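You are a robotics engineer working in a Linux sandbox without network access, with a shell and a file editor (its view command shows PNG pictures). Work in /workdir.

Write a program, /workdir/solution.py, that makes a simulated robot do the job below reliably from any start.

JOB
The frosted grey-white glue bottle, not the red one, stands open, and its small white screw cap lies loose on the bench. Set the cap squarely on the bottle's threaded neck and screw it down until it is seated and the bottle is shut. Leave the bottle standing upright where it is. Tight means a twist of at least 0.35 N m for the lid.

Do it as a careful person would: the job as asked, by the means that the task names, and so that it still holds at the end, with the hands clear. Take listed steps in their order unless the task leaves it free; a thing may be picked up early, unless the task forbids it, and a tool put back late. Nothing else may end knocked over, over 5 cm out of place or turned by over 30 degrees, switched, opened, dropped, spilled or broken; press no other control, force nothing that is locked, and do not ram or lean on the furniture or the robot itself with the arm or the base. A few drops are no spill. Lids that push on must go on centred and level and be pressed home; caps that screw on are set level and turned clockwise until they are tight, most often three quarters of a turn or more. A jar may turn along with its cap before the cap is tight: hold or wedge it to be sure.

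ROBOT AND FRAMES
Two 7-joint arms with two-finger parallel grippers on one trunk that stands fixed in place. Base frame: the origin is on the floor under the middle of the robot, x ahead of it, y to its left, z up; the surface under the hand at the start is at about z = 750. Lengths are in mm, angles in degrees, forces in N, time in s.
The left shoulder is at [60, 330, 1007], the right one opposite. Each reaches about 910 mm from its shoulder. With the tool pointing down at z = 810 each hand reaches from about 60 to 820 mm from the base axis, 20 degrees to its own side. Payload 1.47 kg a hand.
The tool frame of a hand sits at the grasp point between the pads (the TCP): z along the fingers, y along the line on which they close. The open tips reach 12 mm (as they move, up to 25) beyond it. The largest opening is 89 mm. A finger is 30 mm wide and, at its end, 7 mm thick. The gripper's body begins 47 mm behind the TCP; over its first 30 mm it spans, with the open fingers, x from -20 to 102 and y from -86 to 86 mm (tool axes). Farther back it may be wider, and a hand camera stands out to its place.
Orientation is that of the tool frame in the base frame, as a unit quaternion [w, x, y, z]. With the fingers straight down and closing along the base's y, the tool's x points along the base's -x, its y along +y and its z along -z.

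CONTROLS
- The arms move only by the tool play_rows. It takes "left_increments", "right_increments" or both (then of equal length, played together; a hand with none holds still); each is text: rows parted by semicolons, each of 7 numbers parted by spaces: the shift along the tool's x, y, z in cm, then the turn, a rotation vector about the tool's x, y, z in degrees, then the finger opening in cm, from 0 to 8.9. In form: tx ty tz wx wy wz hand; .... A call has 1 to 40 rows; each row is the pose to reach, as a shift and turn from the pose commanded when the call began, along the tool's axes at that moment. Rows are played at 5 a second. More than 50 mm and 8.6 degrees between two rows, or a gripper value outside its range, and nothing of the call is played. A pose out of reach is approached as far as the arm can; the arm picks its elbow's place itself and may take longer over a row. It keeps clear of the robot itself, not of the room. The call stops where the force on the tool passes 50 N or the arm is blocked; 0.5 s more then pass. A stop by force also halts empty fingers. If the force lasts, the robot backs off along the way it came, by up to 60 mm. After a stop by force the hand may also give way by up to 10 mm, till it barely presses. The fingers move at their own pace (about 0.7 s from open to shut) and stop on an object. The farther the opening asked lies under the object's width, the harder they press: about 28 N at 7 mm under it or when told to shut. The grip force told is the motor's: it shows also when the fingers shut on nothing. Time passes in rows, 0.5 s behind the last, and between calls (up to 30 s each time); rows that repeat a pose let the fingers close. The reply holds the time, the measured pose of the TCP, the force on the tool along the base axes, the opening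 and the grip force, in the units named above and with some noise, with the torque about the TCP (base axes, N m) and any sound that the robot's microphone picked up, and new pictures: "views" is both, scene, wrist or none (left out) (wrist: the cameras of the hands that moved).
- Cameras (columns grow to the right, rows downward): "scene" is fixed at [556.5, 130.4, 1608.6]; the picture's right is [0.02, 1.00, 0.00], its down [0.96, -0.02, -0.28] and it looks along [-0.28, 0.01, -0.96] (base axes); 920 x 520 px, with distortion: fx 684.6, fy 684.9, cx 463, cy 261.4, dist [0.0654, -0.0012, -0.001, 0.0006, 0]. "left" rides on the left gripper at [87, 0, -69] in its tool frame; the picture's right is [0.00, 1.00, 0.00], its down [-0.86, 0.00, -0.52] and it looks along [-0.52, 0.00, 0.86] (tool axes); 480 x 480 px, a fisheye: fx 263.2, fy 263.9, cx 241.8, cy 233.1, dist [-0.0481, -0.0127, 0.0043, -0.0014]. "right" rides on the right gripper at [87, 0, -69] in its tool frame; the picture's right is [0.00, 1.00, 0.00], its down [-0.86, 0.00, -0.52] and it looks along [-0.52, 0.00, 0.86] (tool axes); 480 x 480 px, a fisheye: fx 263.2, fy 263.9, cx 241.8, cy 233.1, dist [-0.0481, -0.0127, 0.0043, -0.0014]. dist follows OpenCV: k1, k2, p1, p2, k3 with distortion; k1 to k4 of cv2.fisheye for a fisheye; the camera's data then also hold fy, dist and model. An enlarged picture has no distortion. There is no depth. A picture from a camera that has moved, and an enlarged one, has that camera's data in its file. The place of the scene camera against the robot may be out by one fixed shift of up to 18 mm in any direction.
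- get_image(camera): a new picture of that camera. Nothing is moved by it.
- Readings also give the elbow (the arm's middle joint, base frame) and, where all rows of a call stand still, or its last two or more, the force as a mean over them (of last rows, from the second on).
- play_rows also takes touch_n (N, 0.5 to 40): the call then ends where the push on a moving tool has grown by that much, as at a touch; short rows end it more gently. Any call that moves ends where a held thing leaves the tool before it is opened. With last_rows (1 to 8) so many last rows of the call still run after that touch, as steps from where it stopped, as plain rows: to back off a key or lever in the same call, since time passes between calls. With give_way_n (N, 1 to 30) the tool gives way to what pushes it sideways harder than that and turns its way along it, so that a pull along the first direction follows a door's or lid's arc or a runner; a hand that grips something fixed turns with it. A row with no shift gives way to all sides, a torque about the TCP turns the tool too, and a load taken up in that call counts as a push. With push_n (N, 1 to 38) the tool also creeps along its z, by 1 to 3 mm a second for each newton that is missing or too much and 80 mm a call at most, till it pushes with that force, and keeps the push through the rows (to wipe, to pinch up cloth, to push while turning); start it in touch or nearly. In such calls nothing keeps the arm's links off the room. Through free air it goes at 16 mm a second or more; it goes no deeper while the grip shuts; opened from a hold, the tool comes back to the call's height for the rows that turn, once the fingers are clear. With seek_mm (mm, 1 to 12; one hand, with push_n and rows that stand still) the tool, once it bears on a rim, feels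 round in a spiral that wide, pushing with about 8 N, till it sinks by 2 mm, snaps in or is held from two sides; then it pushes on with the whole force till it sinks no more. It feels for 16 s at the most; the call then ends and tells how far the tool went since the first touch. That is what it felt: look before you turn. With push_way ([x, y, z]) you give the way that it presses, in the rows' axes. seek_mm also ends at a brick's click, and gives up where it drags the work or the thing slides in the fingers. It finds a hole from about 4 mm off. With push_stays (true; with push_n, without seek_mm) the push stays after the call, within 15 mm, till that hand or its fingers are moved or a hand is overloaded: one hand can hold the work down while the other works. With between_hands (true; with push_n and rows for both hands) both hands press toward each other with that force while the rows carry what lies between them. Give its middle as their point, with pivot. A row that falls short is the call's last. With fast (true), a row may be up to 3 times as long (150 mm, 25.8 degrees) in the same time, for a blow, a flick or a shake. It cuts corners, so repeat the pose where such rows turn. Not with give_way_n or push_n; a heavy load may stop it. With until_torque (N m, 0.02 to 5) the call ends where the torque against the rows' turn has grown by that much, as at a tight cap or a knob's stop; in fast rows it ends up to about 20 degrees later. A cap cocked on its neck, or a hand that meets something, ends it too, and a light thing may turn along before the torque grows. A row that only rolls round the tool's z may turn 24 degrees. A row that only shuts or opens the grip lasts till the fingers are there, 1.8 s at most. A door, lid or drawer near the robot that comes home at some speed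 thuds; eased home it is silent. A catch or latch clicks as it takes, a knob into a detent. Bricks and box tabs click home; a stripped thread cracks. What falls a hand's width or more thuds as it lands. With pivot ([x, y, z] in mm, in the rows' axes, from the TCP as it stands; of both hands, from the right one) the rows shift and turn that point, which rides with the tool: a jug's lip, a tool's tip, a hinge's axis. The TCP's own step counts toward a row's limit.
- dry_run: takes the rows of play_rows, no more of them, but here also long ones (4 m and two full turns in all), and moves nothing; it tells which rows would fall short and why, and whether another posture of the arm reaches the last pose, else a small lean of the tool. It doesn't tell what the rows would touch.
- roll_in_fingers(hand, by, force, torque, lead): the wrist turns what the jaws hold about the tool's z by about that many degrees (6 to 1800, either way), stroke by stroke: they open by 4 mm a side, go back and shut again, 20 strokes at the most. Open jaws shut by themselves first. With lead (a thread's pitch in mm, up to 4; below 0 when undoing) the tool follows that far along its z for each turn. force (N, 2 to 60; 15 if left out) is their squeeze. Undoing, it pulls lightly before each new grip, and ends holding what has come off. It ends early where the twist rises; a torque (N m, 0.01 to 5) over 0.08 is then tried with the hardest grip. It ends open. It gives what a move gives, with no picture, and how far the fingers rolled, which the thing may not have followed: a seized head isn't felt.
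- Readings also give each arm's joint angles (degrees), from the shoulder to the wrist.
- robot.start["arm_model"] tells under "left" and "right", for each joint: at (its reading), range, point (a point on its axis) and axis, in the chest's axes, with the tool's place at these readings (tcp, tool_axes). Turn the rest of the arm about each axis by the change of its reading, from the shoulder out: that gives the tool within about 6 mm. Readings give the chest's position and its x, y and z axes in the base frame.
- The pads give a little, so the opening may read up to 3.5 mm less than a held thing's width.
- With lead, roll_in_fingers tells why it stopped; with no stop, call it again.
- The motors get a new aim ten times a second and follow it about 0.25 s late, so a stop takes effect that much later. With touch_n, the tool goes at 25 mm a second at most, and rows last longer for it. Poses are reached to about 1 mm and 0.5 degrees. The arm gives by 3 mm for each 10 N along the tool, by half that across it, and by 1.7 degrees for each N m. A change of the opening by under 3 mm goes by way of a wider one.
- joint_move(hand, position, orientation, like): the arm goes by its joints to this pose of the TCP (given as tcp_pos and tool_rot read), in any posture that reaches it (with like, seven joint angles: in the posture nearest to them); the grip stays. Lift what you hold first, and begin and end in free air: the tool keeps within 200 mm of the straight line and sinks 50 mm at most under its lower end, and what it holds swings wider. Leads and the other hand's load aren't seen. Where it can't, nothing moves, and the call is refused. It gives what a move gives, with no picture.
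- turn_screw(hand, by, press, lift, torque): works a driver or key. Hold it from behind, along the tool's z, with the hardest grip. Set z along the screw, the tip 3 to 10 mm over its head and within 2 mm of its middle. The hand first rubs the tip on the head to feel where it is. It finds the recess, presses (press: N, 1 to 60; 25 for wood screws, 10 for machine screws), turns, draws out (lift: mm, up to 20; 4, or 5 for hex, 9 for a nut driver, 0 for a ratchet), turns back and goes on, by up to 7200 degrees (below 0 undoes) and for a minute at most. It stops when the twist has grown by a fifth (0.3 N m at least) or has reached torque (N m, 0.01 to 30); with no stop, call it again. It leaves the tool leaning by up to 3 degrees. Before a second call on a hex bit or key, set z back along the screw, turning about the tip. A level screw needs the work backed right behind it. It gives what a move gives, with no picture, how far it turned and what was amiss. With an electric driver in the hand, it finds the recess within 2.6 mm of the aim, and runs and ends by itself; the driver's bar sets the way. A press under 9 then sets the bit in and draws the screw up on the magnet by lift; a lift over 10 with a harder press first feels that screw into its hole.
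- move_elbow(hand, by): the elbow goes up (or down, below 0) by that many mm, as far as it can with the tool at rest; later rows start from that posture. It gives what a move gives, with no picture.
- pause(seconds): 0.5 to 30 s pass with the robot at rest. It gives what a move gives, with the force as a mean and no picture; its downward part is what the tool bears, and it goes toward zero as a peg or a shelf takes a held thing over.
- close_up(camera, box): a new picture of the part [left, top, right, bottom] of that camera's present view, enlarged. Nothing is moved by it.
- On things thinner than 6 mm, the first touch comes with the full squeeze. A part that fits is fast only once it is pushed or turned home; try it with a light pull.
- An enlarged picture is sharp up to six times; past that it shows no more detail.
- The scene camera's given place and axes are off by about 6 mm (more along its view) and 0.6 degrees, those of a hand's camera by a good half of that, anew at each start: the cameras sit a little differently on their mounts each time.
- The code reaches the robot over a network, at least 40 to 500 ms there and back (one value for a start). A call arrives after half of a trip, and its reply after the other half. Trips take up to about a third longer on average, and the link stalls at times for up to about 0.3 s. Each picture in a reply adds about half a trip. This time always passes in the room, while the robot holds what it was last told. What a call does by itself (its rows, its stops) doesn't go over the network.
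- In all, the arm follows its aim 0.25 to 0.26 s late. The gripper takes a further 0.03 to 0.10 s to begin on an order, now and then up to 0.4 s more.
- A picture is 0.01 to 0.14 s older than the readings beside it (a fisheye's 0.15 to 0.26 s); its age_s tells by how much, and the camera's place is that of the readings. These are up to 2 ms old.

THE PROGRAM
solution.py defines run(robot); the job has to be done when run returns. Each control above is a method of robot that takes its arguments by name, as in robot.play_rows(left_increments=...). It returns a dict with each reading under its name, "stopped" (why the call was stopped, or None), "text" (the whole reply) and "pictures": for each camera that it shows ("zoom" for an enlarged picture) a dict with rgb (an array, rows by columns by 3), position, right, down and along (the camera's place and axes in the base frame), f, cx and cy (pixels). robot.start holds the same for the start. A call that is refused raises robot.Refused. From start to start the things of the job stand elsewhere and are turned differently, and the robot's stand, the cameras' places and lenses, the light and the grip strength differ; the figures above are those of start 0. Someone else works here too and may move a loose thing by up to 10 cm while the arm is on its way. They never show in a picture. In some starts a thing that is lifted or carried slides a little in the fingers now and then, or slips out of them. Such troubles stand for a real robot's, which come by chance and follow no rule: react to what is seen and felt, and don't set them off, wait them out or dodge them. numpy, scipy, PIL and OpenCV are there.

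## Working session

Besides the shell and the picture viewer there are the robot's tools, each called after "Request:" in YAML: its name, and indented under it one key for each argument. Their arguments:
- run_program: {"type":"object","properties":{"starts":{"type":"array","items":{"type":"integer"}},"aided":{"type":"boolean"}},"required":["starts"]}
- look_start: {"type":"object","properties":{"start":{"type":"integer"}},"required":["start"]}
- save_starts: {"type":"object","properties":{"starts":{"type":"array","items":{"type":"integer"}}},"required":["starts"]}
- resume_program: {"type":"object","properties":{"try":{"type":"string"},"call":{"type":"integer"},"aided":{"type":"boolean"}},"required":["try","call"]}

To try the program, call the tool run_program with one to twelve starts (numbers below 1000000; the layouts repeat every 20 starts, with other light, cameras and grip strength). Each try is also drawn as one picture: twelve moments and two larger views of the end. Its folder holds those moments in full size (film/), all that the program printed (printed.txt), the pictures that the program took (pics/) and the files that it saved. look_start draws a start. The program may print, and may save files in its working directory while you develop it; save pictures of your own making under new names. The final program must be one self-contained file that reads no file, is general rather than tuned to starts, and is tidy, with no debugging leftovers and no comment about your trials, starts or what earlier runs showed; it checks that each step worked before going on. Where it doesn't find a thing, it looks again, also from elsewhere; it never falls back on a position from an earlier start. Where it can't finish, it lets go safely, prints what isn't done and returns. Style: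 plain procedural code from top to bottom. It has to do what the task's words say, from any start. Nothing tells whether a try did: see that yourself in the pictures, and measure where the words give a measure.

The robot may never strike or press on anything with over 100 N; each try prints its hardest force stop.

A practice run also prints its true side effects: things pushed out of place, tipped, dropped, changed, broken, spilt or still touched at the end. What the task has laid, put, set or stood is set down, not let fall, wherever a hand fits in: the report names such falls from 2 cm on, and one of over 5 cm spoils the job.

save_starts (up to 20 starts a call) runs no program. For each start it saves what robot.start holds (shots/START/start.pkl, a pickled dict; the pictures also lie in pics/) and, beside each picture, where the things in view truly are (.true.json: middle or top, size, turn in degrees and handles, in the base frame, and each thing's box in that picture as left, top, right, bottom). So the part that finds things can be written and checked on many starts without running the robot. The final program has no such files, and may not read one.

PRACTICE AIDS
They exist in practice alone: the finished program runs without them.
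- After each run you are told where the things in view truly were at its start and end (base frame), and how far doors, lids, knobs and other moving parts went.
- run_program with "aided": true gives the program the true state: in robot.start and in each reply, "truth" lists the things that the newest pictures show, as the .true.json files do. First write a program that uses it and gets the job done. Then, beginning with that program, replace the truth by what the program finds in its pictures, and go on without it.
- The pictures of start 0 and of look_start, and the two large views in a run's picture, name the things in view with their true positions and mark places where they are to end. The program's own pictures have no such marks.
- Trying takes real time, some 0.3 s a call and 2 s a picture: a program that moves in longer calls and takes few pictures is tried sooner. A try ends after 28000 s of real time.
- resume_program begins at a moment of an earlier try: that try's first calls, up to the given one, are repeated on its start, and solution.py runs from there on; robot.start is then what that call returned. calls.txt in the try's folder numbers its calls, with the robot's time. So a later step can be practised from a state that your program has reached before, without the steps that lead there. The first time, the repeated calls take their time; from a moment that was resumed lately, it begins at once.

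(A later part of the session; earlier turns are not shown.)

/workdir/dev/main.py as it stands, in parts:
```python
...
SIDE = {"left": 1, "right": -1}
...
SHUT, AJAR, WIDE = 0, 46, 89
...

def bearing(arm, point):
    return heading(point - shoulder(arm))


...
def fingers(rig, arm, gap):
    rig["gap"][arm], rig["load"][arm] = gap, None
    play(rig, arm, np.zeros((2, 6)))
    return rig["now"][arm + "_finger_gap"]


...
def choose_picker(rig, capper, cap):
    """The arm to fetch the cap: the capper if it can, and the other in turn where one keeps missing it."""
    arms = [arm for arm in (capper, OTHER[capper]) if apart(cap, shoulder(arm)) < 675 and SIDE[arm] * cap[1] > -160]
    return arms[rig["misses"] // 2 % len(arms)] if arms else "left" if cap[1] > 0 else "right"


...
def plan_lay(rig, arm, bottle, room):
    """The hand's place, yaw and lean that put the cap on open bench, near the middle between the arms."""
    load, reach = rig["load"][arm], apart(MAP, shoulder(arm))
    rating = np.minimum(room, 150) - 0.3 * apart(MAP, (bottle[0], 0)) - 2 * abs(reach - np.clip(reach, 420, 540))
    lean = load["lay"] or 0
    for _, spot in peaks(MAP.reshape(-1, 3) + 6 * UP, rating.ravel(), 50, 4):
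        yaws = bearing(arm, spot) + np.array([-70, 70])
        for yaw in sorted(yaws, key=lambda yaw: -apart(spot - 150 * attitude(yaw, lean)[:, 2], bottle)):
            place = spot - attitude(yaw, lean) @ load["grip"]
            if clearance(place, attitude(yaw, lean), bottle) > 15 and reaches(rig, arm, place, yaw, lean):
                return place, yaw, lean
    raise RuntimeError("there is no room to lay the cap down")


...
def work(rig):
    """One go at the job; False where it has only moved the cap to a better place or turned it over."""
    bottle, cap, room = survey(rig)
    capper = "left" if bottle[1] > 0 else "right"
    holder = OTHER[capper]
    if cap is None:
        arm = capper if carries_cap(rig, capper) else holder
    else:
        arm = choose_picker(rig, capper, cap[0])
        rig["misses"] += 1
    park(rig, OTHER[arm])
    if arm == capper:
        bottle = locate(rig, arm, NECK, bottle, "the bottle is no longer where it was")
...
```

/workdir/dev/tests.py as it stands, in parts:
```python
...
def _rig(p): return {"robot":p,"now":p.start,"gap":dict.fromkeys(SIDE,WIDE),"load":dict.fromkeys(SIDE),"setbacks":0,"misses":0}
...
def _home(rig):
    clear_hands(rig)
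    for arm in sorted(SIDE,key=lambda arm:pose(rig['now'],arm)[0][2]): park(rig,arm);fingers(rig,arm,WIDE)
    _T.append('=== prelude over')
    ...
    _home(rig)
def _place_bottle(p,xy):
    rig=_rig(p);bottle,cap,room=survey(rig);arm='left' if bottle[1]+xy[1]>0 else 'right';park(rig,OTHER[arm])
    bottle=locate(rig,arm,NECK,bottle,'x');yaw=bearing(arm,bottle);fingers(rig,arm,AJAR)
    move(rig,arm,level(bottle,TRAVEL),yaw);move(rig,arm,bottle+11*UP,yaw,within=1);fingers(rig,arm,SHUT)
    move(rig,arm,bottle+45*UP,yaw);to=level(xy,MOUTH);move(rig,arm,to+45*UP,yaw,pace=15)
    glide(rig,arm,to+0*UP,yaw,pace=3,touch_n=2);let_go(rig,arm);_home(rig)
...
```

Request:
run_program:
  starts: [200019,201001,202003,204006,205009,207014]
  aided: true

```text
start 200019: the program ran to its end; ended at 592 s after 228 calls; force stops 0; side effects: none; picture: runs/026_start200019/film.png
truly, at the start (base frame, mm): glue bottle middle [263.0, 72.0, 811.0], turned 170.0 degrees; lid middle [420.0, -70.0, 758.0], turned 90.0 degrees; lid middle [650.0, 150.0, 878.0], turned 46.0 degrees; bag of spare wheels middle [592.0, 282.0, 754.0]; glue remover bottle middle [650.0, 150.0, 816.0], turned 46.0 degrees; frosted plastic cup middle [609.0, 383.0, 793.0], turned 90.0 degrees; domed cream lid middle [666.0, 291.0, 779.0], turned 90.0 degrees; glue-stained reject hull middle [693.0, -34.0, 767.0], turned 152.0 degrees; hand cream pot middle [666.0, 291.0, 759.0], turned 90.0 degrees; hair tie middle [667.0, 294.0, 752.0]; tank hull middle [710.0, 4.0, 759.0], turned 151.0 degrees; masking tape middle [545.0, 520.0, 762.0], turned 90.0 degrees; taped flap dish middle [698.0, 393.0, 756.0], turned 90.0 degrees; wheel dish middle [743.0, 279.0, 757.0], turned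 90.0 degrees
truly, at the end (base frame, mm): glue bottle middle [263.0, 73.0, 811.0], turned 170.0 degrees; lid middle [263.0, 73.0, 869.0], turned 53.0 degrees; lid middle [650.0, 150.0, 878.0], turned 46.0 degrees; glue remover bottle middle [650.0, 150.0, 816.0], turned 46.0 degrees; glue-stained reject hull middle [693.0, -34.0, 767.0], turned 152.0 degrees; tank hull middle [710.0, 4.0, 759.0], turned 151.0 degrees
truly, parts that move: dial turns from 0 (shut) to 355 (open) degrees: 0 at the start, 0 to 0 on the way, 0 at the end; drying fan vanes turns from 0 (shut) to 180 (open) degrees: 0 at the start, 0 to 0 on the way, 0 at the end
scenario 200
seek 0 ['0.53']

start 201001: the program crashed; ended at 63 s after 20 calls; force stops 0; side effects: none; picture: runs/026_start201001/film.png
truly, at the start (base frame, mm): glue bottle middle [257.0, 219.0, 811.0], turned 43.0 degrees; lid middle [650.0, 200.0, 878.0], turned 46.0 degrees; lid middle [420.0, -20.0, 758.0], turned 90.0 degrees; glue-stained reject hull middle [693.0, 16.0, 767.0], turned 152.0 degrees; tank hull middle [710.0, 55.0, 759.0], turned 151.0 degrees; frosted plastic cup middle [609.0, 433.0, 793.0], turned 90.0 degrees; glue remover bottle middle [650.0, 200.0, 816.0], turned 46.0 degrees; bag of spare wheels middle [592.0, 332.0, 754.0]; masking tape middle [545.0, 570.0, 762.0], turned 90.0 degrees; domed cream lid middle [666.0, 341.0, 779.0], turned 90.0 degrees; hand cream pot middle [666.0, 341.0, 759.0], turned 90.0 degrees; hair tie middle [667.0, 344.0, 752.0]; taped flap dish middle [697.0, 444.0, 756.0], turned 90.0 degrees; tank hull middle [859.0, -96.0, 759.0], turned 170.0 degrees; rolled tape stub middle [715.0, 346.0, 754.0], turned 93.0 degrees
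truly, at the end (base frame, mm): glue bottle middle [257.0, 219.0, 811.0], turned 43.0 degrees; lid middle [422.0, -75.0, 764.0], turned 97.0 degrees; glue-stained reject hull middle [693.0, 16.0, 767.0], turned 152.0 degrees; tank hull middle [710.0, 55.0, 759.0], turned 151.0 degrees; glue remover bottle middle [650.0, 200.0, 816.0], turned 46.0 degrees; lid middle [650.0, 200.0, 878.0], turned 46.0 degrees; tank hull middle [859.0, -96.0, 759.0], turned 170.0 degrees; dial middle [560.0, -460.0, 798.0], turned to 0.0 degrees (shut 0.0, open 355.0); curing timer middle [560.0, -460.0, 767.0], turned 100.0 degrees; bag of spare wheels middle [592.0, 332.0, 754.0]; taped toothpick middle [751.0, 239.0, 752.0], turned -173.0 degrees; frosted plastic cup middle [609.0, 433.0, 793.0], turned 90.0 degrees
truly, parts that move: dial turns from 0 (shut) to 355 (open) degrees: 0 at the start, 0 to 0 on the way, 0 at the end; drying fan vanes turns from 0 (shut) to 180 (open) degrees: 0 at the start, 0 to 0 on the way, 0 at the end
scenario 201
seek 0 []
Traceback (most recent call last):
  File "solution.py", line 841, in run
    try: globals().get('_test',_run)(p)
         ~~~~~~~~~~~~~~~~~~~~~~~~~~~^^^
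  File "solution.py", line 937, in _test
    if _SC>=200: _put(p,*[(488,-121,2,0),(560,-100,1,0),(330,-250,2,0),(500,300,1,0),(488,-121,1,300),(300,-100,2,0),(560,-100,1,60),(350,-150,1,300),(600,-50,2,0),(430,-200,1,240)][_SC-200])
                 ~~~~^^^^^^^^^^^^^^^^^^^^^^^^^^^^^^^^^^^^^^^^^^^^^^^^^^^^^^^^^^^^^^^^^^^^^^^^^^^^^^^^^^^^^^^^^^^^^^^^^^^^^^^^^^^^^^^^^^^^^^^^^^^^^^^^^^^^^^^^^^^^^^^^^^^^^^^^^^^^^^^^^^^^^^^^^^
  File "solution.py", line 884, in _put
    _place_cap(p,lambda b:np.array([480,-60,0.]),tips) if tips else None
    ~~~~~~~~~~^^^^^^^^^^^^^^^^^^^^^^^^^^^^^^^^^^^^^^^^
  File "solution.py", line 881, in _place_cap
    lay_cap_down(rig,arm,level(spot,BENCH+14)-attitude(yaw2,lay)@grip,yaw2,lay)
    ~~~~~~~~~~~~^^^^^^^^^^^^^^^^^^^^^^^^^^^^^^^^^^^^^^^^^^^^^^^^^^^^^^^^^^^^^^^
  File "solution.py", line 588, in lay_cap_down
    move(rig, arm, place + 20 * UP, yaw, lean)
    ~~~~^^^^^^^^^^^^^^^^^^^^^^^^^^^^^^^^^^^^^^
  File "solution.py", line 372, in move
    require(not stopped, stopped)
    ~~~~~~~^^^^^^^^^^^^^^^^^^^^^^
  File "solution.py", line 49, in require
    raise RuntimeError(complaint)
RuntimeError: stopped in row 9 (right hand): the held thing left the tool; the commanded pose is now the measured one

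start 202003: the program crashed; ended at 221 s after 84 calls; force stops 0; side effects: none; picture: runs/026_start202003/film.png
truly, at the start (base frame, mm): glue bottle middle [441.0, 48.0, 811.0], turned 145.0 degrees; lid middle [700.0, 100.0, 878.0], turned 46.0 degrees; glue remover bottle middle [700.0, 100.0, 816.0], turned 46.0 degrees; bag of spare wheels middle [642.0, 232.0, 754.0]; lid middle [470.0, -120.0, 758.0], turned 90.0 degrees; frosted plastic cup middle [659.0, 333.0, 793.0], turned 90.0 degrees; domed cream lid middle [716.0, 241.0, 779.0], turned 90.0 degrees; hand cream pot middle [716.0, 241.0, 759.0], turned 90.0 degrees; hair tie middle [717.0, 244.0, 752.0]
truly, at the end (base frame, mm): glue bottle middle [439.0, 57.0, 811.0], turned 144.0 degrees; lid middle [274.0, -266.0, 758.0], turned -173.0 degrees; dial middle [610.0, -560.0, 798.0], turned to 0.0 degrees (shut 0.0, open 355.0); masking tape middle [595.0, 470.0, 762.0], turned 90.0 degrees
truly, parts that move: dial turns from 0 (shut) to 355 (open) degrees: 0 at the start, 0 to 0 on the way, 0 at the end
scenario 202
seek 0 []
Traceback (most recent call last):
  File "solution.py", line 841, in run
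    try: globals().get('_test',_run)(p)
         ~~~~~~~~~~~~~~~~~~~~~~~~~~~^^^
  File "solution.py", line 937, in _test
    if _SC>=200: _put(p,*[(488,-121,2,0),(560,-100,1,0),(330,-250,2,0),(500,300,1,0),(488,-121,1,300),(300,-100,2,0),(560,-100,1,60),(350,-150,1,300),(600,-50,2,0),(430,-200,1,240)][_SC-200])
                 ~~~~^^^^^^^^^^^^^^^^^^^^^^^^^^^^^^^^^^^^^^^^^^^^^^^^^^^^^^^^^^^^^^^^^^^^^^^^^^^^^^^^^^^^^^^^^^^^^^^^^^^^^^^^^^^^^^^^^^^^^^^^^^^^^^^^^^^^^^^^^^^^^^^^^^^^^^^^^^^^^^^^^^^^^^^^^^
  File "solution.py", line 891, in _put
    lay_cap_down(rig,arm,level(spot,BENCH+33),y0+d,0)
    ~~~~~~~~~~~~^^^^^^^^^^^^^^^^^^^^^^^^^^^^^^^^^^^^^
  File "solution.py", line 587, in lay_cap_down
    move(rig, arm, level(place, TRAVEL), yaw, lean)
    ~~~~^^^^^^^^^^^^^^^^^^^^^^^^^^^^^^^^^^^^^^^^^^^
  File "solution.py", line 372, in move
    require(not stopped, stopped)
    ~~~~~~~^^^^^^^^^^^^^^^^^^^^^^
  File "solution.py", line 49, in require
    raise RuntimeError(complaint)
RuntimeError: stopped in row 1 (right hand): the held thing left the tool; the commanded pose is now the measured one

start 204006: the program ran to its end; ended at 472 s after 180 calls; force stops 0; side effects: none; picture: runs/026_start204006/film.png
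truly, at the start (base frame, mm): glue bottle middle [471.0, -176.0, 811.0], turned -106.0 degrees; lid middle [470.0, -70.0, 758.0], turned 90.0 degrees; lid middle [700.0, 150.0, 878.0], turned 46.0 degrees; dial middle [610.0, -510.0, 798.0], turned to 0.0 degrees (shut 0.0, open 355.0); curing timer middle [610.0, -510.0, 767.0], turned 100.0 degrees; glue remover bottle middle [700.0, 150.0, 816.0], turned 46.0 degrees; drying fan vanes middle [483.0, -693.0, 1015.0], turned to 0.0 degrees (shut 0.0, open 180.0); bag of spare wheels middle [642.0, 282.0, 754.0]
truly, at the end (base frame, mm): glue bottle middle [470.0, -176.0, 811.0], turned -107.0 degrees; lid middle [470.0, -176.0, 869.0], turned -18.0 degrees; lid middle [700.0, 150.0, 878.0], turned 46.0 degrees; glue remover bottle middle [700.0, 150.0, 816.0], turned 46.0 degrees; glue-stained reject hull middle [743.0, -34.0, 767.0], turned 152.0 degrees; tank hull middle [760.0, 5.0, 759.0], turned 151.0 degrees; bag of spare wheels middle [642.0, 282.0, 754.0]; curing timer middle [610.0, -510.0, 767.0], turned 100.0 degrees; domed cream lid middle [716.0, 291.0, 779.0], turned 90.0 degrees
truly, parts that move: dial turns from 0 (shut) to 355 (open) degrees: 0 at the start, 0 to 0 on the way, 0 at the end; drying fan vanes turns from 0 (shut) to 180 (open) degrees: 0 at the start, 0 to 0 on the way, 0 at the end
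scenario 204
Starting over: there is no room to lay the cap down
seek 1 ['0.52']

start 205009: the program ran to its end; ended at 572 s after 226 calls; force stops 0; side effects: none; picture: runs/026_start205009/film.png
truly, at the start (base frame, mm): glue bottle middle [333.0, -123.0, 811.0], turned -159.0 degrees; lid middle [700.0, 150.0, 878.0], turned 46.0 degrees; lid middle [470.0, -70.0, 758.0], turned 90.0 degrees; glue remover bottle middle [700.0, 150.0, 816.0], turned 46.0 degrees; glue-stained reject hull middle [743.0, -34.0, 767.0], turned 152.0 degrees; tank hull middle [760.0, 5.0, 759.0], turned 151.0 degrees; bag of spare wheels middle [642.0, 282.0, 754.0]; drying fan vanes middle [483.0, -693.0, 1015.0], turned to 0.0 degrees (shut 0.0, open 180.0); dial middle [610.0, -510.0, 798.0], turned to 0.0 degrees (shut 0.0, open 355.0); domed cream lid middle [716.0, 291.0, 779.0], turned 90.0 degrees
truly, at the end (base frame, mm): glue bottle middle [332.0, -123.0, 811.0], turned -160.0 degrees; lid middle [332.0, -123.0, 869.0], turned 112.0 degrees; lid middle [700.0, 150.0, 878.0], turned 46.0 degrees; glue remover bottle middle [700.0, 150.0, 816.0], turned 46.0 degrees; glue-stained reject hull middle [743.0, -34.0, 767.0], turned 152.0 degrees; tank hull middle [760.0, 5.0, 759.0], turned 151.0 degrees; bag of spare wheels middle [642.0, 282.0, 754.0]
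truly, parts that move: drying fan vanes turns from 0 (shut) to 180 (open) degrees: 0 at the start, 0 to 0 on the way, 0 at the end; dial turns from 0 (shut) to 355 (open) degrees: 0 at the start, 0 to 0 on the way, 0 at the end
scenario 205
seek 0 ['0.54']

start 207014: the program crashed; ended at 76 s after 21 calls; force stops 0; side effects: none; picture: runs/026_start207014/film.png
truly, at the start (base frame, mm): glue bottle middle [456.0, 135.0, 811.0], turned -49.0 degrees; lid middle [420.0, -20.0, 758.0], turned 90.0 degrees; lid middle [650.0, 200.0, 878.0], turned 46.0 degrees; glue remover bottle middle [650.0, 200.0, 816.0], turned 46.0 degrees; bag of spare wheels middle [592.0, 332.0, 754.0]; glue-stained reject hull middle [693.0, 16.0, 767.0], turned 152.0 degrees; frosted plastic cup middle [609.0, 433.0, 793.0], turned 90.0 degrees; dial middle [560.0, -460.0, 798.0], turned to 0.0 degrees (shut 0.0, open 355.0); domed cream lid middle [666.0, 341.0, 779.0], turned 90.0 degrees; hand cream pot middle [666.0, 341.0, 759.0], turned 90.0 degrees; tank hull middle [710.0, 55.0, 759.0], turned 151.0 degrees; curing timer middle [560.0, -460.0, 767.0], turned 100.0 degrees
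truly, at the end (base frame, mm): glue bottle middle [456.0, 135.0, 811.0], turned -49.0 degrees; lid middle [490.0, -99.0, 758.0], turned 152.0 degrees; glue-stained reject hull middle [693.0, 16.0, 767.0], turned 152.0 degrees; tank hull middle [710.0, 55.0, 759.0], turned 151.0 degrees; glue remover bottle middle [650.0, 200.0, 816.0], turned 46.0 degrees; lid middle [650.0, 200.0, 878.0], turned 46.0 degrees; dial middle [560.0, -460.0, 798.0], turned to 0.0 degrees (shut 0.0, open 355.0); curing timer middle [560.0, -460.0, 767.0], turned 100.0 degrees; bag of spare wheels middle [592.0, 332.0, 754.0]; taped toothpick middle [751.0, 239.0, 752.0], turned -173.0 degrees; frosted plastic cup middle [609.0, 433.0, 793.0], turned 90.0 degrees
truly, parts that move: dial turns from 0 (shut) to 355 (open) degrees: 0 at the start, 0 to 0 on the way, 0 at the end; drying fan vanes turns from 0 (shut) to 180 (open) degrees: 0 at the start, 0 to 0 on the way, 0 at the end
scenario 207
seek 0 []
Traceback (most recent call last):
  File "solution.py", line 841, in run
    try: globals().get('_test',_run)(p)
         ~~~~~~~~~~~~~~~~~~~~~~~~~~~^^^
  File "solution.py", line 937, in _test
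    if _SC>=200: _put(p,*[(488,-121,2,0),(560,-100,1,0),(330,-250,2,0),(500,300,1,0),(488,-121,1,300),(300,-100,2,0),(560,-100,1,60),(350,-150,1,300),(600,-50,2,0),(430,-200,1,240)][_SC-200])
                 ~~~~^^^^^^^^^^^^^^^^^^^^^^^^^^^^^^^^^^^^^^^^^^^^^^^^^^^^^^^^^^^^^^^^^^^^^^^^^^^^^^^^^^^^^^^^^^^^^^^^^^^^^^^^^^^^^^^^^^^^^^^^^^^^^^^^^^^^^^^^^^^^^^^^^^^^^^^^^^^^^^^^^^^^^^^^^^
  File "solution.py", line 884, in _put
    _place_cap(p,lambda b:np.array([480,-60,0.]),tips) if tips else None
    ~~~~~~~~~~^^^^^^^^^^^^^^^^^^^^^^^^^^^^^^^^^^^^^^^^
  File "solution.py", line 881, in _place_cap
    lay_cap_down(rig,arm,level(spot,BENCH+14)-attitude(yaw2,lay)@grip,yaw2,lay)
    ~~~~~~~~~~~~^^^^^^^^^^^^^^^^^^^^^^^^^^^^^^^^^^^^^^^^^^^^^^^^^^^^^^^^^^^^^^^
  File "solution.py", line 588, in lay_cap_down
    move(rig, arm, place + 20 * UP, yaw, lean)
    ~~~~^^^^^^^^^^^^^^^^^^^^^^^^^^^^^^^^^^^^^^
  File "solution.py", line 372, in move
    require(not stopped, stopped)
    ~~~~~~~^^^^^^^^^^^^^^^^^^^^^^
  File "solution.py", line 49, in require
    raise RuntimeError(complaint)
RuntimeError: stopped in row 9 (right hand): the held thing left the tool; the commanded pose is now the measured one
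```

```bash
cd /workdir; for r in 201001 207014; do tail -6 runs/026_start$r/calls.txt | tr '\n' ';'; echo; tail -5 runs/026_start$r/trace.txt | cut -c1-230; done; echo; tail -7 runs/026_start202003/trace.txt | cut -c1-230; grep -E "locate|inspect|find_bottle" runs/026_start202003/trace.txt | sed -E 's/.*(true.*)/\1/' | tr '\n' ';'; python3 - <<'EOF'
from PIL import Image
import glob
im=Image.new('RGB',(1380,520))
for k,r in enumerate(('201001','207014')):
    for i,f in enumerate(sorted(glob.glob(f'/workdir/runs/026_start{r}/film/*.png'))[-3:]):
        im.paste(Image.open(f).convert('RGB').resize((460,260)),(460*i,260*k))
im.save('/workdir/pics/a.png')
EOF
```

```text
15 48.6 s close_up;16 51.4 s play_rows;17 52.8 s play_rows;18 55.4 s play_rows;19 61.0 s play_rows;20 63.4 s play_rows;
48 #14 glide  right [427.5, -12.5, 820.2] 40.82 -36 -> None [427.8, -12.4, 820.1] F[0.6, 0.5, -0.4] Tz0.02,0.02 ff0.0 q[32, 43, 12, 79, -6, 93, 5]
48 #15 see  right [419.0, -19.8, 758.0] -> [419.2, -18.3, 759.7] sc(0.62) true g[257, 219, 811]/0 l[420, -20, 758]/0
51 #16 glide  right [427.5, -12.5, 780.2] 40.82 -36 -> None [426.8, -12.0, 780.1] F[0.2, -0.6, -0.3] Tz0.01,0.0 ff0.1 q[33, 47, 10, 80, -6, 89, 4]
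53 #17 fingers  right 0 -> 27.30 [426.8, -11.9, 780.3] F[-0.2, -0.4, 1.1] Tz-0.01,-0.02 ff27.8 q[33, 47, 10, 80, -6, 89, 4]
63 #20 glide  right [485.0, -82.3, 793.6] 102.74 58 -> stopped in row 9 (right hand): the held thing left the tool; the comma [486.0, -82.9, 792.6] F[-0.4, 1.0, -0.9] Tz0.01,0.03 ff22.2 q[9, 29, 0, 120, 69, 64, -146]
16 59.6 s play_rows;17 61.5 s play_rows;18 63.4 s play_rows;19 66.4 s play_rows;20 72.5 s play_rows;21 75.7 s play_rows;
56 #15 see  right [420.1, -19.7, 758.0] -> [429.4, -13.7, 762.1] sc(0.62) true g[456, 135, 811]/0 l[420, -20, 758]/0
60 #16 glide  right [428.5, -12.5, 780.2] 40.75 -36 -> None [428.7, -13.7, 780.4] F[0.5, 0.5, -0.3] Tz0.02,-0.01 ff0.1 q[32, 47, 11, 80, -7, 89, 5]
62 #17 glide  right [428.5, -12.5, 780.2] 40.75 -36 -> None [428.5, -11.6, 780.6] F[0.0, 0.8, -0.3] Tz0.0,-0.04 ff0.0 q[32, 47, 11, 79, -7, 89, 4]
63 #18 fingers  right 0 -> 26.90 [428.4, -11.7, 780.7] F[0.6, 0.0, 0.6] Tz0.02,-0.01 ff28.0 q[32, 47, 11, 79, -7, 89, 4]
76 #21 glide  right [485.0, -82.3, 793.6] 102.74 58 -> stopped in row 9 (right hand): the held thing left the tool; the comma [485.2, -81.7, 793.7] F[0.2, -0.2, -0.1] Tz0.01,-0.01 ff22.4 q[8, 29, 0, 120, 69, 64, -146]

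208 #76 glide  right [480.8, -53.6, 817.0] 0.00 0 -> None [481.1, -54.5, 817.0] F[0.0, -0.4, 0.3] Tz-0.01,-0.04 ff0.0 q[21, 18, 12, 120, -5, 41, 37]
208 #77 see  right [480.8, -53.6, 758.0] -> [475.1, -52.0, 749.4] sc(0.54) true g[439, 57, 811]/0 l[481, -54, 758]/180
211 #78 glide  right [480.8, -53.6, 777.0] 0.00 0 -> None [479.4, -53.7, 778.0] F[1.2, 0.2, -0.8] Tz0.02,0.01 ff0.0 q[22, 23, 11, 121, -8, 36, 39]
212 #79 glide  right [480.8, -53.6, 777.0] 0.00 0 -> None [482.1, -54.3, 775.4] F[0.0, -0.8, 0.1] Tz-0.02,0.01 ff0.1 q[21, 24, 11, 120, -7, 36, 38]
214 #80 glide  right [480.8, -53.6, 777.0] 0.00 0 -> None [480.2, -52.8, 776.9] F[-0.2, -0.1, -0.4] Tz0.01,0.0 ff0.0 q[22, 23, 11, 120, -7, 36, 38]
215 #81 fingers  right 0 -> 27.20 [480.2, -52.9, 776.9] F[0.5, 0.9, -0.4] Tz0.03,-0.03 ff27.6 q[22, 23, 11, 120, -7, 36, 38]
221 #84 glide  right [330.0, -250.0, 950.0] 0.00 0 -> stopped in row 1 (right hand): the held thing left the tool; the comma [330.4, -246.4, 950.6] F[-0.2, 0.3, 0.4] Tz-0.03,0.01 ff23.3 q[15, -37, 1, 152, 0, 65, 16]
true g[441, 48, 811]/0 l[470, -120, 758]/0;true g[441, 48, 811]/0 l[470, -120, 758]/0;true g[441, 48, 811]/0 l[470, -119, 764]/90;true g[441, 48, 811]/0 l[470, -119, 764]/90;true g[439, 57, 811]/0 l[481, -54, 758]/180;true g[439, 57, 811]/0 l[481, -54, 758]/180;
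```

View /workdir/pics/a.png

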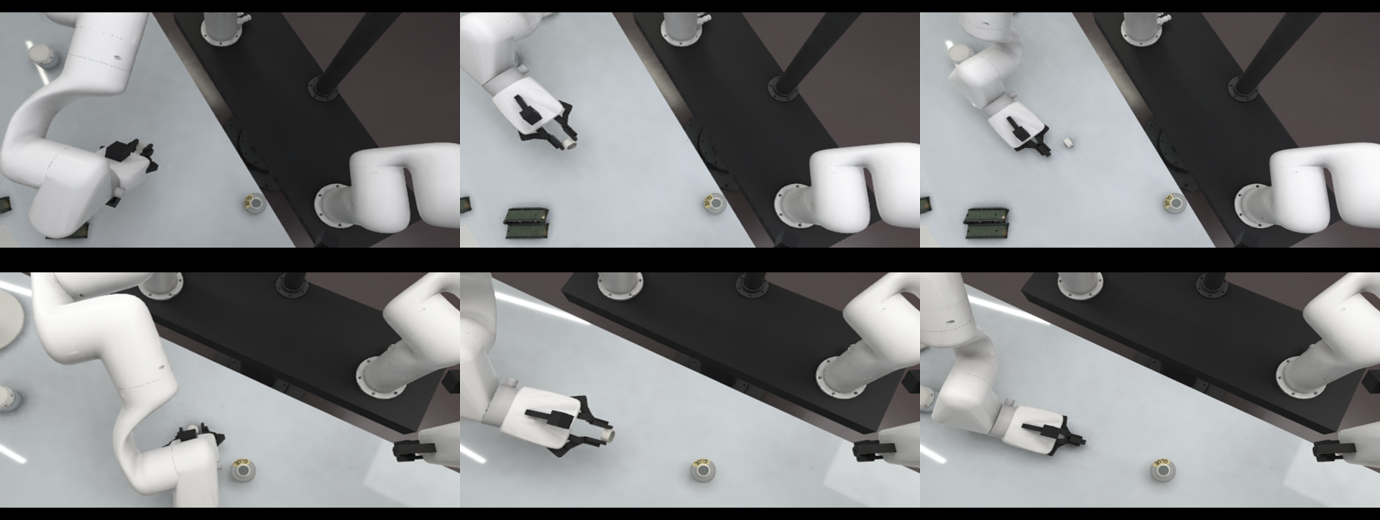

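```bash
cd /workdir/dev; python3 - <<'EOF'
s=open('main.py').read()
def rep(a,b):
    global s
    assert s.count(a)==1,a
    s=s.replace(a,b)
rep('raise RuntimeError("there is no room to lay the cap down")','raise RuntimeError(f"the {arm} hand cannot lay the cap down from here")')
rep('''    return arms[rig["misses"] // 2 % len(arms)] if arms else "left" if cap[1] > 0 else "right"
''','''    return arms[rig["misses"] // 2 % len(arms)] if arms else arm_beside(cap)
''')
rep('''def bearing(arm, point):''','''def arm_beside(point):
    return "left" if point[1] > 0 else "right"


def bearing(arm, point):''')
rep('''    capper = "left" if bottle[1] > 0 else "right"
''','''    capper = arm_beside(bottle)
''')
open('main.py','w').write(s)
s=open('tests.py').read()
rep("def _place_bottle(p,xy):",'''_put0=_put
def _put(p,*a):
    try: _put0(p,*a)
    except RuntimeError as e:
        print('prelude cut short:',str(e)[:60]);rig=_rig(p);rig['now']=p.pause(seconds=0.5)
        for arm in SIDE: fingers(rig,arm,AJAR)
        _home(rig)
def _place_bottle(p,xy):''')
open('tests.py','w').write(s)
EOF
cat main.py wrap.py tests.py > ../solution.py
```

```text
(no output)
```

Request:
run_program:
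  starts: [201002,202004,207016,208007]
  aided: true

```text
start 201002: the program ran to its end; ended at 515 s after 205 calls; force stops 0; side effects: none; picture: runs/027_start201002/film.png
truly, at the start (base frame, mm): glue bottle middle [412.0, 184.0, 811.0], turned -134.0 degrees; lid middle [470.0, -70.0, 758.0], turned 90.0 degrees; lid middle [700.0, 150.0, 878.0], turned 46.0 degrees; bag of spare wheels middle [642.0, 282.0, 754.0]; frosted plastic cup middle [659.0, 383.0, 793.0], turned 90.0 degrees; glue remover bottle middle [700.0, 150.0, 816.0], turned 46.0 degrees
truly, at the end (base frame, mm): glue bottle middle [412.0, 184.0, 811.0], turned -135.0 degrees; lid middle [412.0, 184.0, 869.0], turned -50.0 degrees; lid middle [700.0, 150.0, 878.0], turned 46.0 degrees; glue remover bottle middle [700.0, 150.0, 816.0], turned 46.0 degrees; bag of spare wheels middle [642.0, 282.0, 754.0]; glue-stained reject hull middle [743.0, -34.0, 767.0], turned 152.0 degrees; frosted plastic cup middle [659.0, 383.0, 793.0], turned 90.0 degrees; tank hull middle [760.0, 5.0, 759.0], turned 151.0 degrees; domed cream lid middle [716.0, 291.0, 779.0], turned 90.0 degrees; hand cream pot middle [716.0, 291.0, 759.0], turned 90.0 degrees; hair tie middle [717.0, 294.0, 752.0]
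truly, parts that move: dial turns from 0 (shut) to 355 (open) degrees: 0 at the start, 0 to 0 on the way, 0 at the end; drying fan vanes turns from 0 (shut) to 180 (open) degrees: 0 at the start, 0 to 0 on the way, 0 at the end
scenario 201
seek 0 ['0.55']

start 202004: the program ran to its end; ended at 787 s after 298 calls; force stops 0; side effects: none; picture: runs/027_start202004/film.png
truly, at the start (base frame, mm): glue bottle middle [314.0, 194.0, 811.0], turned -112.0 degrees; lid middle [420.0, -70.0, 758.0], turned 90.0 degrees; frosted plastic cup middle [609.0, 383.0, 793.0], turned 90.0 degrees; masking tape middle [545.0, 520.0, 762.0], turned 90.0 degrees; lid middle [650.0, 150.0, 878.0], turned 46.0 degrees; bag of spare wheels middle [592.0, 282.0, 754.0]; glue-stained reject hull middle [693.0, -34.0, 767.0], turned 152.0 degrees; glue remover bottle middle [650.0, 150.0, 816.0], turned 46.0 degrees; domed cream lid middle [666.0, 291.0, 779.0], turned 90.0 degrees; tank hull middle [710.0, 5.0, 759.0], turned 151.0 degrees; hand cream pot middle [666.0, 291.0, 759.0], turned 90.0 degrees; hair tie middle [667.0, 294.0, 752.0]; taped flap dish middle [697.0, 394.0, 756.0], turned 90.0 degrees; reject bin middle [595.0, 670.0, 813.0], turned 90.0 degrees
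truly, at the end (base frame, mm): glue bottle middle [314.0, 194.0, 811.0], turned -112.0 degrees; lid middle [314.0, 194.0, 869.0], turned -92.0 degrees; lid middle [650.0, 150.0, 878.0], turned 46.0 degrees; glue remover bottle middle [650.0, 150.0, 816.0], turned 46.0 degrees; bag of spare wheels middle [592.0, 282.0, 754.0]; glue-stained reject hull middle [693.0, -34.0, 767.0], turned 152.0 degrees; tank hull middle [710.0, 5.0, 759.0], turned 151.0 degrees; frosted plastic cup middle [609.0, 383.0, 793.0], turned 90.0 degrees; domed cream lid middle [666.0, 291.0, 779.0], turned 90.0 degrees; hand cream pot middle [666.0, 291.0, 759.0], turned 90.0 degrees; hair tie middle [667.0, 294.0, 752.0]
truly, parts that move: dial turns from 0 (shut) to 355 (open) degrees: 0 at the start, 0 to 0 on the way, 0 at the end; drying fan vanes turns from 0 (shut) to 180 (open) degrees: 0 at the start, 0 to 0 on the way, 0 at the end; drying fan speed dial turns from 0 (shut) to 120 (open) degrees: 0 at the start, 0 to 0 on the way, 0 at the end
scenario 202
Starting over: stopped in row 7 (left hand): the held thing left the tool; the commanded pose is now the measured one
seek 1 ['0.56']

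start 207016: the program ran to its end; ended at 273 s after 114 calls; force stops 0; side effects: none; picture: runs/027_start207016/film.png
truly, at the start (base frame, mm): glue bottle middle [430.0, 201.0, 811.0], turned 168.0 degrees; lid middle [520.0, -120.0, 758.0], turned 90.0 degrees; lid middle [750.0, 100.0, 878.0], turned 46.0 degrees
truly, at the end (base frame, mm): glue bottle middle [431.0, 201.0, 811.0], turned 168.0 degrees; lid middle [431.0, 201.0, 869.0], turned -159.0 degrees; lid middle [750.0, 100.0, 878.0], turned 46.0 degrees; glue remover bottle middle [750.0, 100.0, 816.0], turned 46.0 degrees; bag of spare wheels middle [692.0, 232.0, 754.0]; frosted plastic cup middle [709.0, 333.0, 793.0], turned 90.0 degrees; domed cream lid middle [766.0, 241.0, 779.0], turned 90.0 degrees; hand cream pot middle [766.0, 241.0, 759.0], turned 90.0 degrees; masking tape middle [645.0, 470.0, 762.0], turned 90.0 degrees; glue-stained reject hull middle [794.0, -84.0, 767.0], turned 152.0 degrees; hair tie middle [767.0, 244.0, 752.0]; tank hull middle [810.0, -45.0, 759.0], turned 151.0 degrees
scenario 207
prelude cut short: stopped in row 22 (right hand): the held thing left the tool
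seek 1 ['0.55']

start 208007: the program ran to its end; ended at 574 s after 238 calls; force stops 0; side effects: none; picture: runs/027_start208007/film.png
truly, at the start (base frame, mm): glue bottle middle [427.0, 201.0, 811.0], turned 160.0 degrees; lid middle [650.0, 150.0, 878.0], turned 46.0 degrees; frosted plastic cup middle [609.0, 383.0, 793.0], turned 90.0 degrees; bag of spare wheels middle [592.0, 282.0, 754.0]; lid middle [420.0, -70.0, 758.0], turned 90.0 degrees; domed cream lid middle [666.0, 291.0, 779.0], turned 90.0 degrees; glue remover bottle middle [650.0, 150.0, 816.0], turned 46.0 degrees; hand cream pot middle [666.0, 291.0, 759.0], turned 90.0 degrees; hair tie middle [667.0, 294.0, 752.0]; masking tape middle [545.0, 520.0, 762.0], turned 90.0 degrees; taped flap dish middle [697.0, 394.0, 756.0], turned 90.0 degrees; wheel dish middle [743.0, 279.0, 757.0], turned 90.0 degrees; glue-stained reject hull middle [693.0, -34.0, 767.0], turned 152.0 degrees; plate dish middle [819.0, 334.0, 757.0], turned 90.0 degrees; tank hull middle [710.0, 5.0, 759.0], turned 151.0 degrees; taped glue well middle [823.0, 200.0, 769.0], turned 90.0 degrees
truly, at the end (base frame, mm): glue bottle middle [427.0, 201.0, 811.0], turned 160.0 degrees; lid middle [427.0, 201.0, 869.0], turned 48.0 degrees; lid middle [650.0, 150.0, 878.0], turned 46.0 degrees; glue remover bottle middle [650.0, 150.0, 816.0], turned 46.0 degrees; bag of spare wheels middle [592.0, 282.0, 754.0]; glue-stained reject hull middle [693.0, -34.0, 767.0], turned 152.0 degrees; frosted plastic cup middle [609.0, 383.0, 793.0], turned 90.0 degrees; domed cream lid middle [666.0, 291.0, 779.0], turned 90.0 degrees; tank hull middle [710.0, 5.0, 759.0], turned 151.0 degrees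; hand cream pot middle [666.0, 291.0, 759.0], turned 90.0 degrees; hair tie middle [667.0, 294.0, 752.0]; hatch cover middle [667.0, 382.0, 752.0], turned 90.0 degrees; rolled tape stub middle [715.0, 296.0, 754.0], turned 93.0 degrees; spare wheel middle [727.0, 256.0, 753.0], turned 90.0 degrees; armour plate middle [725.0, 281.0, 752.0], turned 130.0 degrees; armour plate middle [724.0, 298.0, 752.0], turned 110.0 degrees
truly, parts that move: dial turns from 0 (shut) to 355 (open) degrees: 0 at the start, 0 to 0 on the way, 0 at the end; drying fan vanes turns from 0 (shut) to 180 (open) degrees: 0 at the start, 0 to 0 on the way, 0 at the end
scenario 208
seek 0 ['0.55']
```

```bash
cd /workdir; for r in runs/027_*; do echo "## $r"; sed -n '/prelude over/,$p' $r/trace.txt | grep -E "prelude|plan_pick|plan_lay|!!" | sed -E 's/ \[[-0-9., ]*873.0\]//; s/plan_lay +(left|right) [a-z]*/lay \1/' | cut -c1-140; done
```

```text
## runs/027_start201002
=== prelude over
=== prelude over
214 #76 plan_pick  left [553.0, -107.0, 764.0] [0.7, -0.7, -0.0] -> (318.00,0,(0,0,20),0) 
240 #87 lay left -> ([426.0, -12.0, 784.0],-113.06,0) 
309 #109 plan_pick  left [435.2, -17.1, 764.0] [-0.4, -0.9, -0.0] -> (67.50,-30,(0,0,20),50) 
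329 #119 lay left -> ([410.3, -18.9, 776.9],26.78,50) 
402 #142 plan_pick  left [412.9, -14.0, 758.0] [-0.0, -0.0, -1.0] -> (-44.27,0,(0,0,18.50),None) 
## runs/027_start202004
=== prelude over
=== prelude over
274 #99 plan_pick  right [329.9, -249.4, 758.0] [0.0, 0.0, 1.0] -> (16.64,-36,(4,0,24.50),58) 
297 #107 lay right -> ([382.3, -20.5, 773.6],116.61,58) 
371 #129 plan_pick  left [363.8, -5.3, 764.0] [0.5, -0.9, -0.0] -> (297.00,0,(0,0,20),0) 
398 #139 lay left -> ([372.0, 0.0, 784.0],-116.61,0) 
463 #160 plan_pick  left [353.9, -33.3, 758.0] [0.0, 0.0, 1.0] -> (-51.03,-36,(4,0,24.50),58) 
487 #171 lay left -> ([349.0, -9.0, 773.6],23.21,58) 
561 #194 plan_pick  left [365.8, -0.3, 764.0] [-0.9, -0.4, -0.0] -> (22.50,-30,(0,0,20),50) 
581 #203 lay left -> ([355.9, -6.0, 776.9],23.21,50) 
653 #226 plan_pick  left [369.2, -0.2, 758.0] [-0.0, -0.0, -1.0] -> (-46.89,0,(0,0,18.50),None) 
## runs/027_start207016
=== prelude over
140 #47 plan_pick  left [510.3, -29.7, 758.0] [-0.0, -0.0, -1.0] -> (-38.62,0,(0,0,18.50),None) 
## runs/027_start208007
=== prelude over
=== prelude over
279 #110 plan_pick  left [600.7, -49.7, 758.0] [0.0, 0.0, 1.0] -> (54.92,-36,(4,0,24.50),58) 
300 #120 lay left -> ([407.8, -10.8, 773.6],28.12,58) 
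372 #143 plan_pick  left [426.5, -0.9, 764.0] [-0.9, -0.5, -0.0] -> (27.00,-30,(0,0,20),50) 
390 #151 lay left -> ([412.5, -7.2, 776.9],27.96,50) 
462 #174 plan_pick  left [422.9, -2.0, 758.0] [-0.0, -0.0, -1.0] -> (-42.45,0,(0,0,18.50),None) 
```

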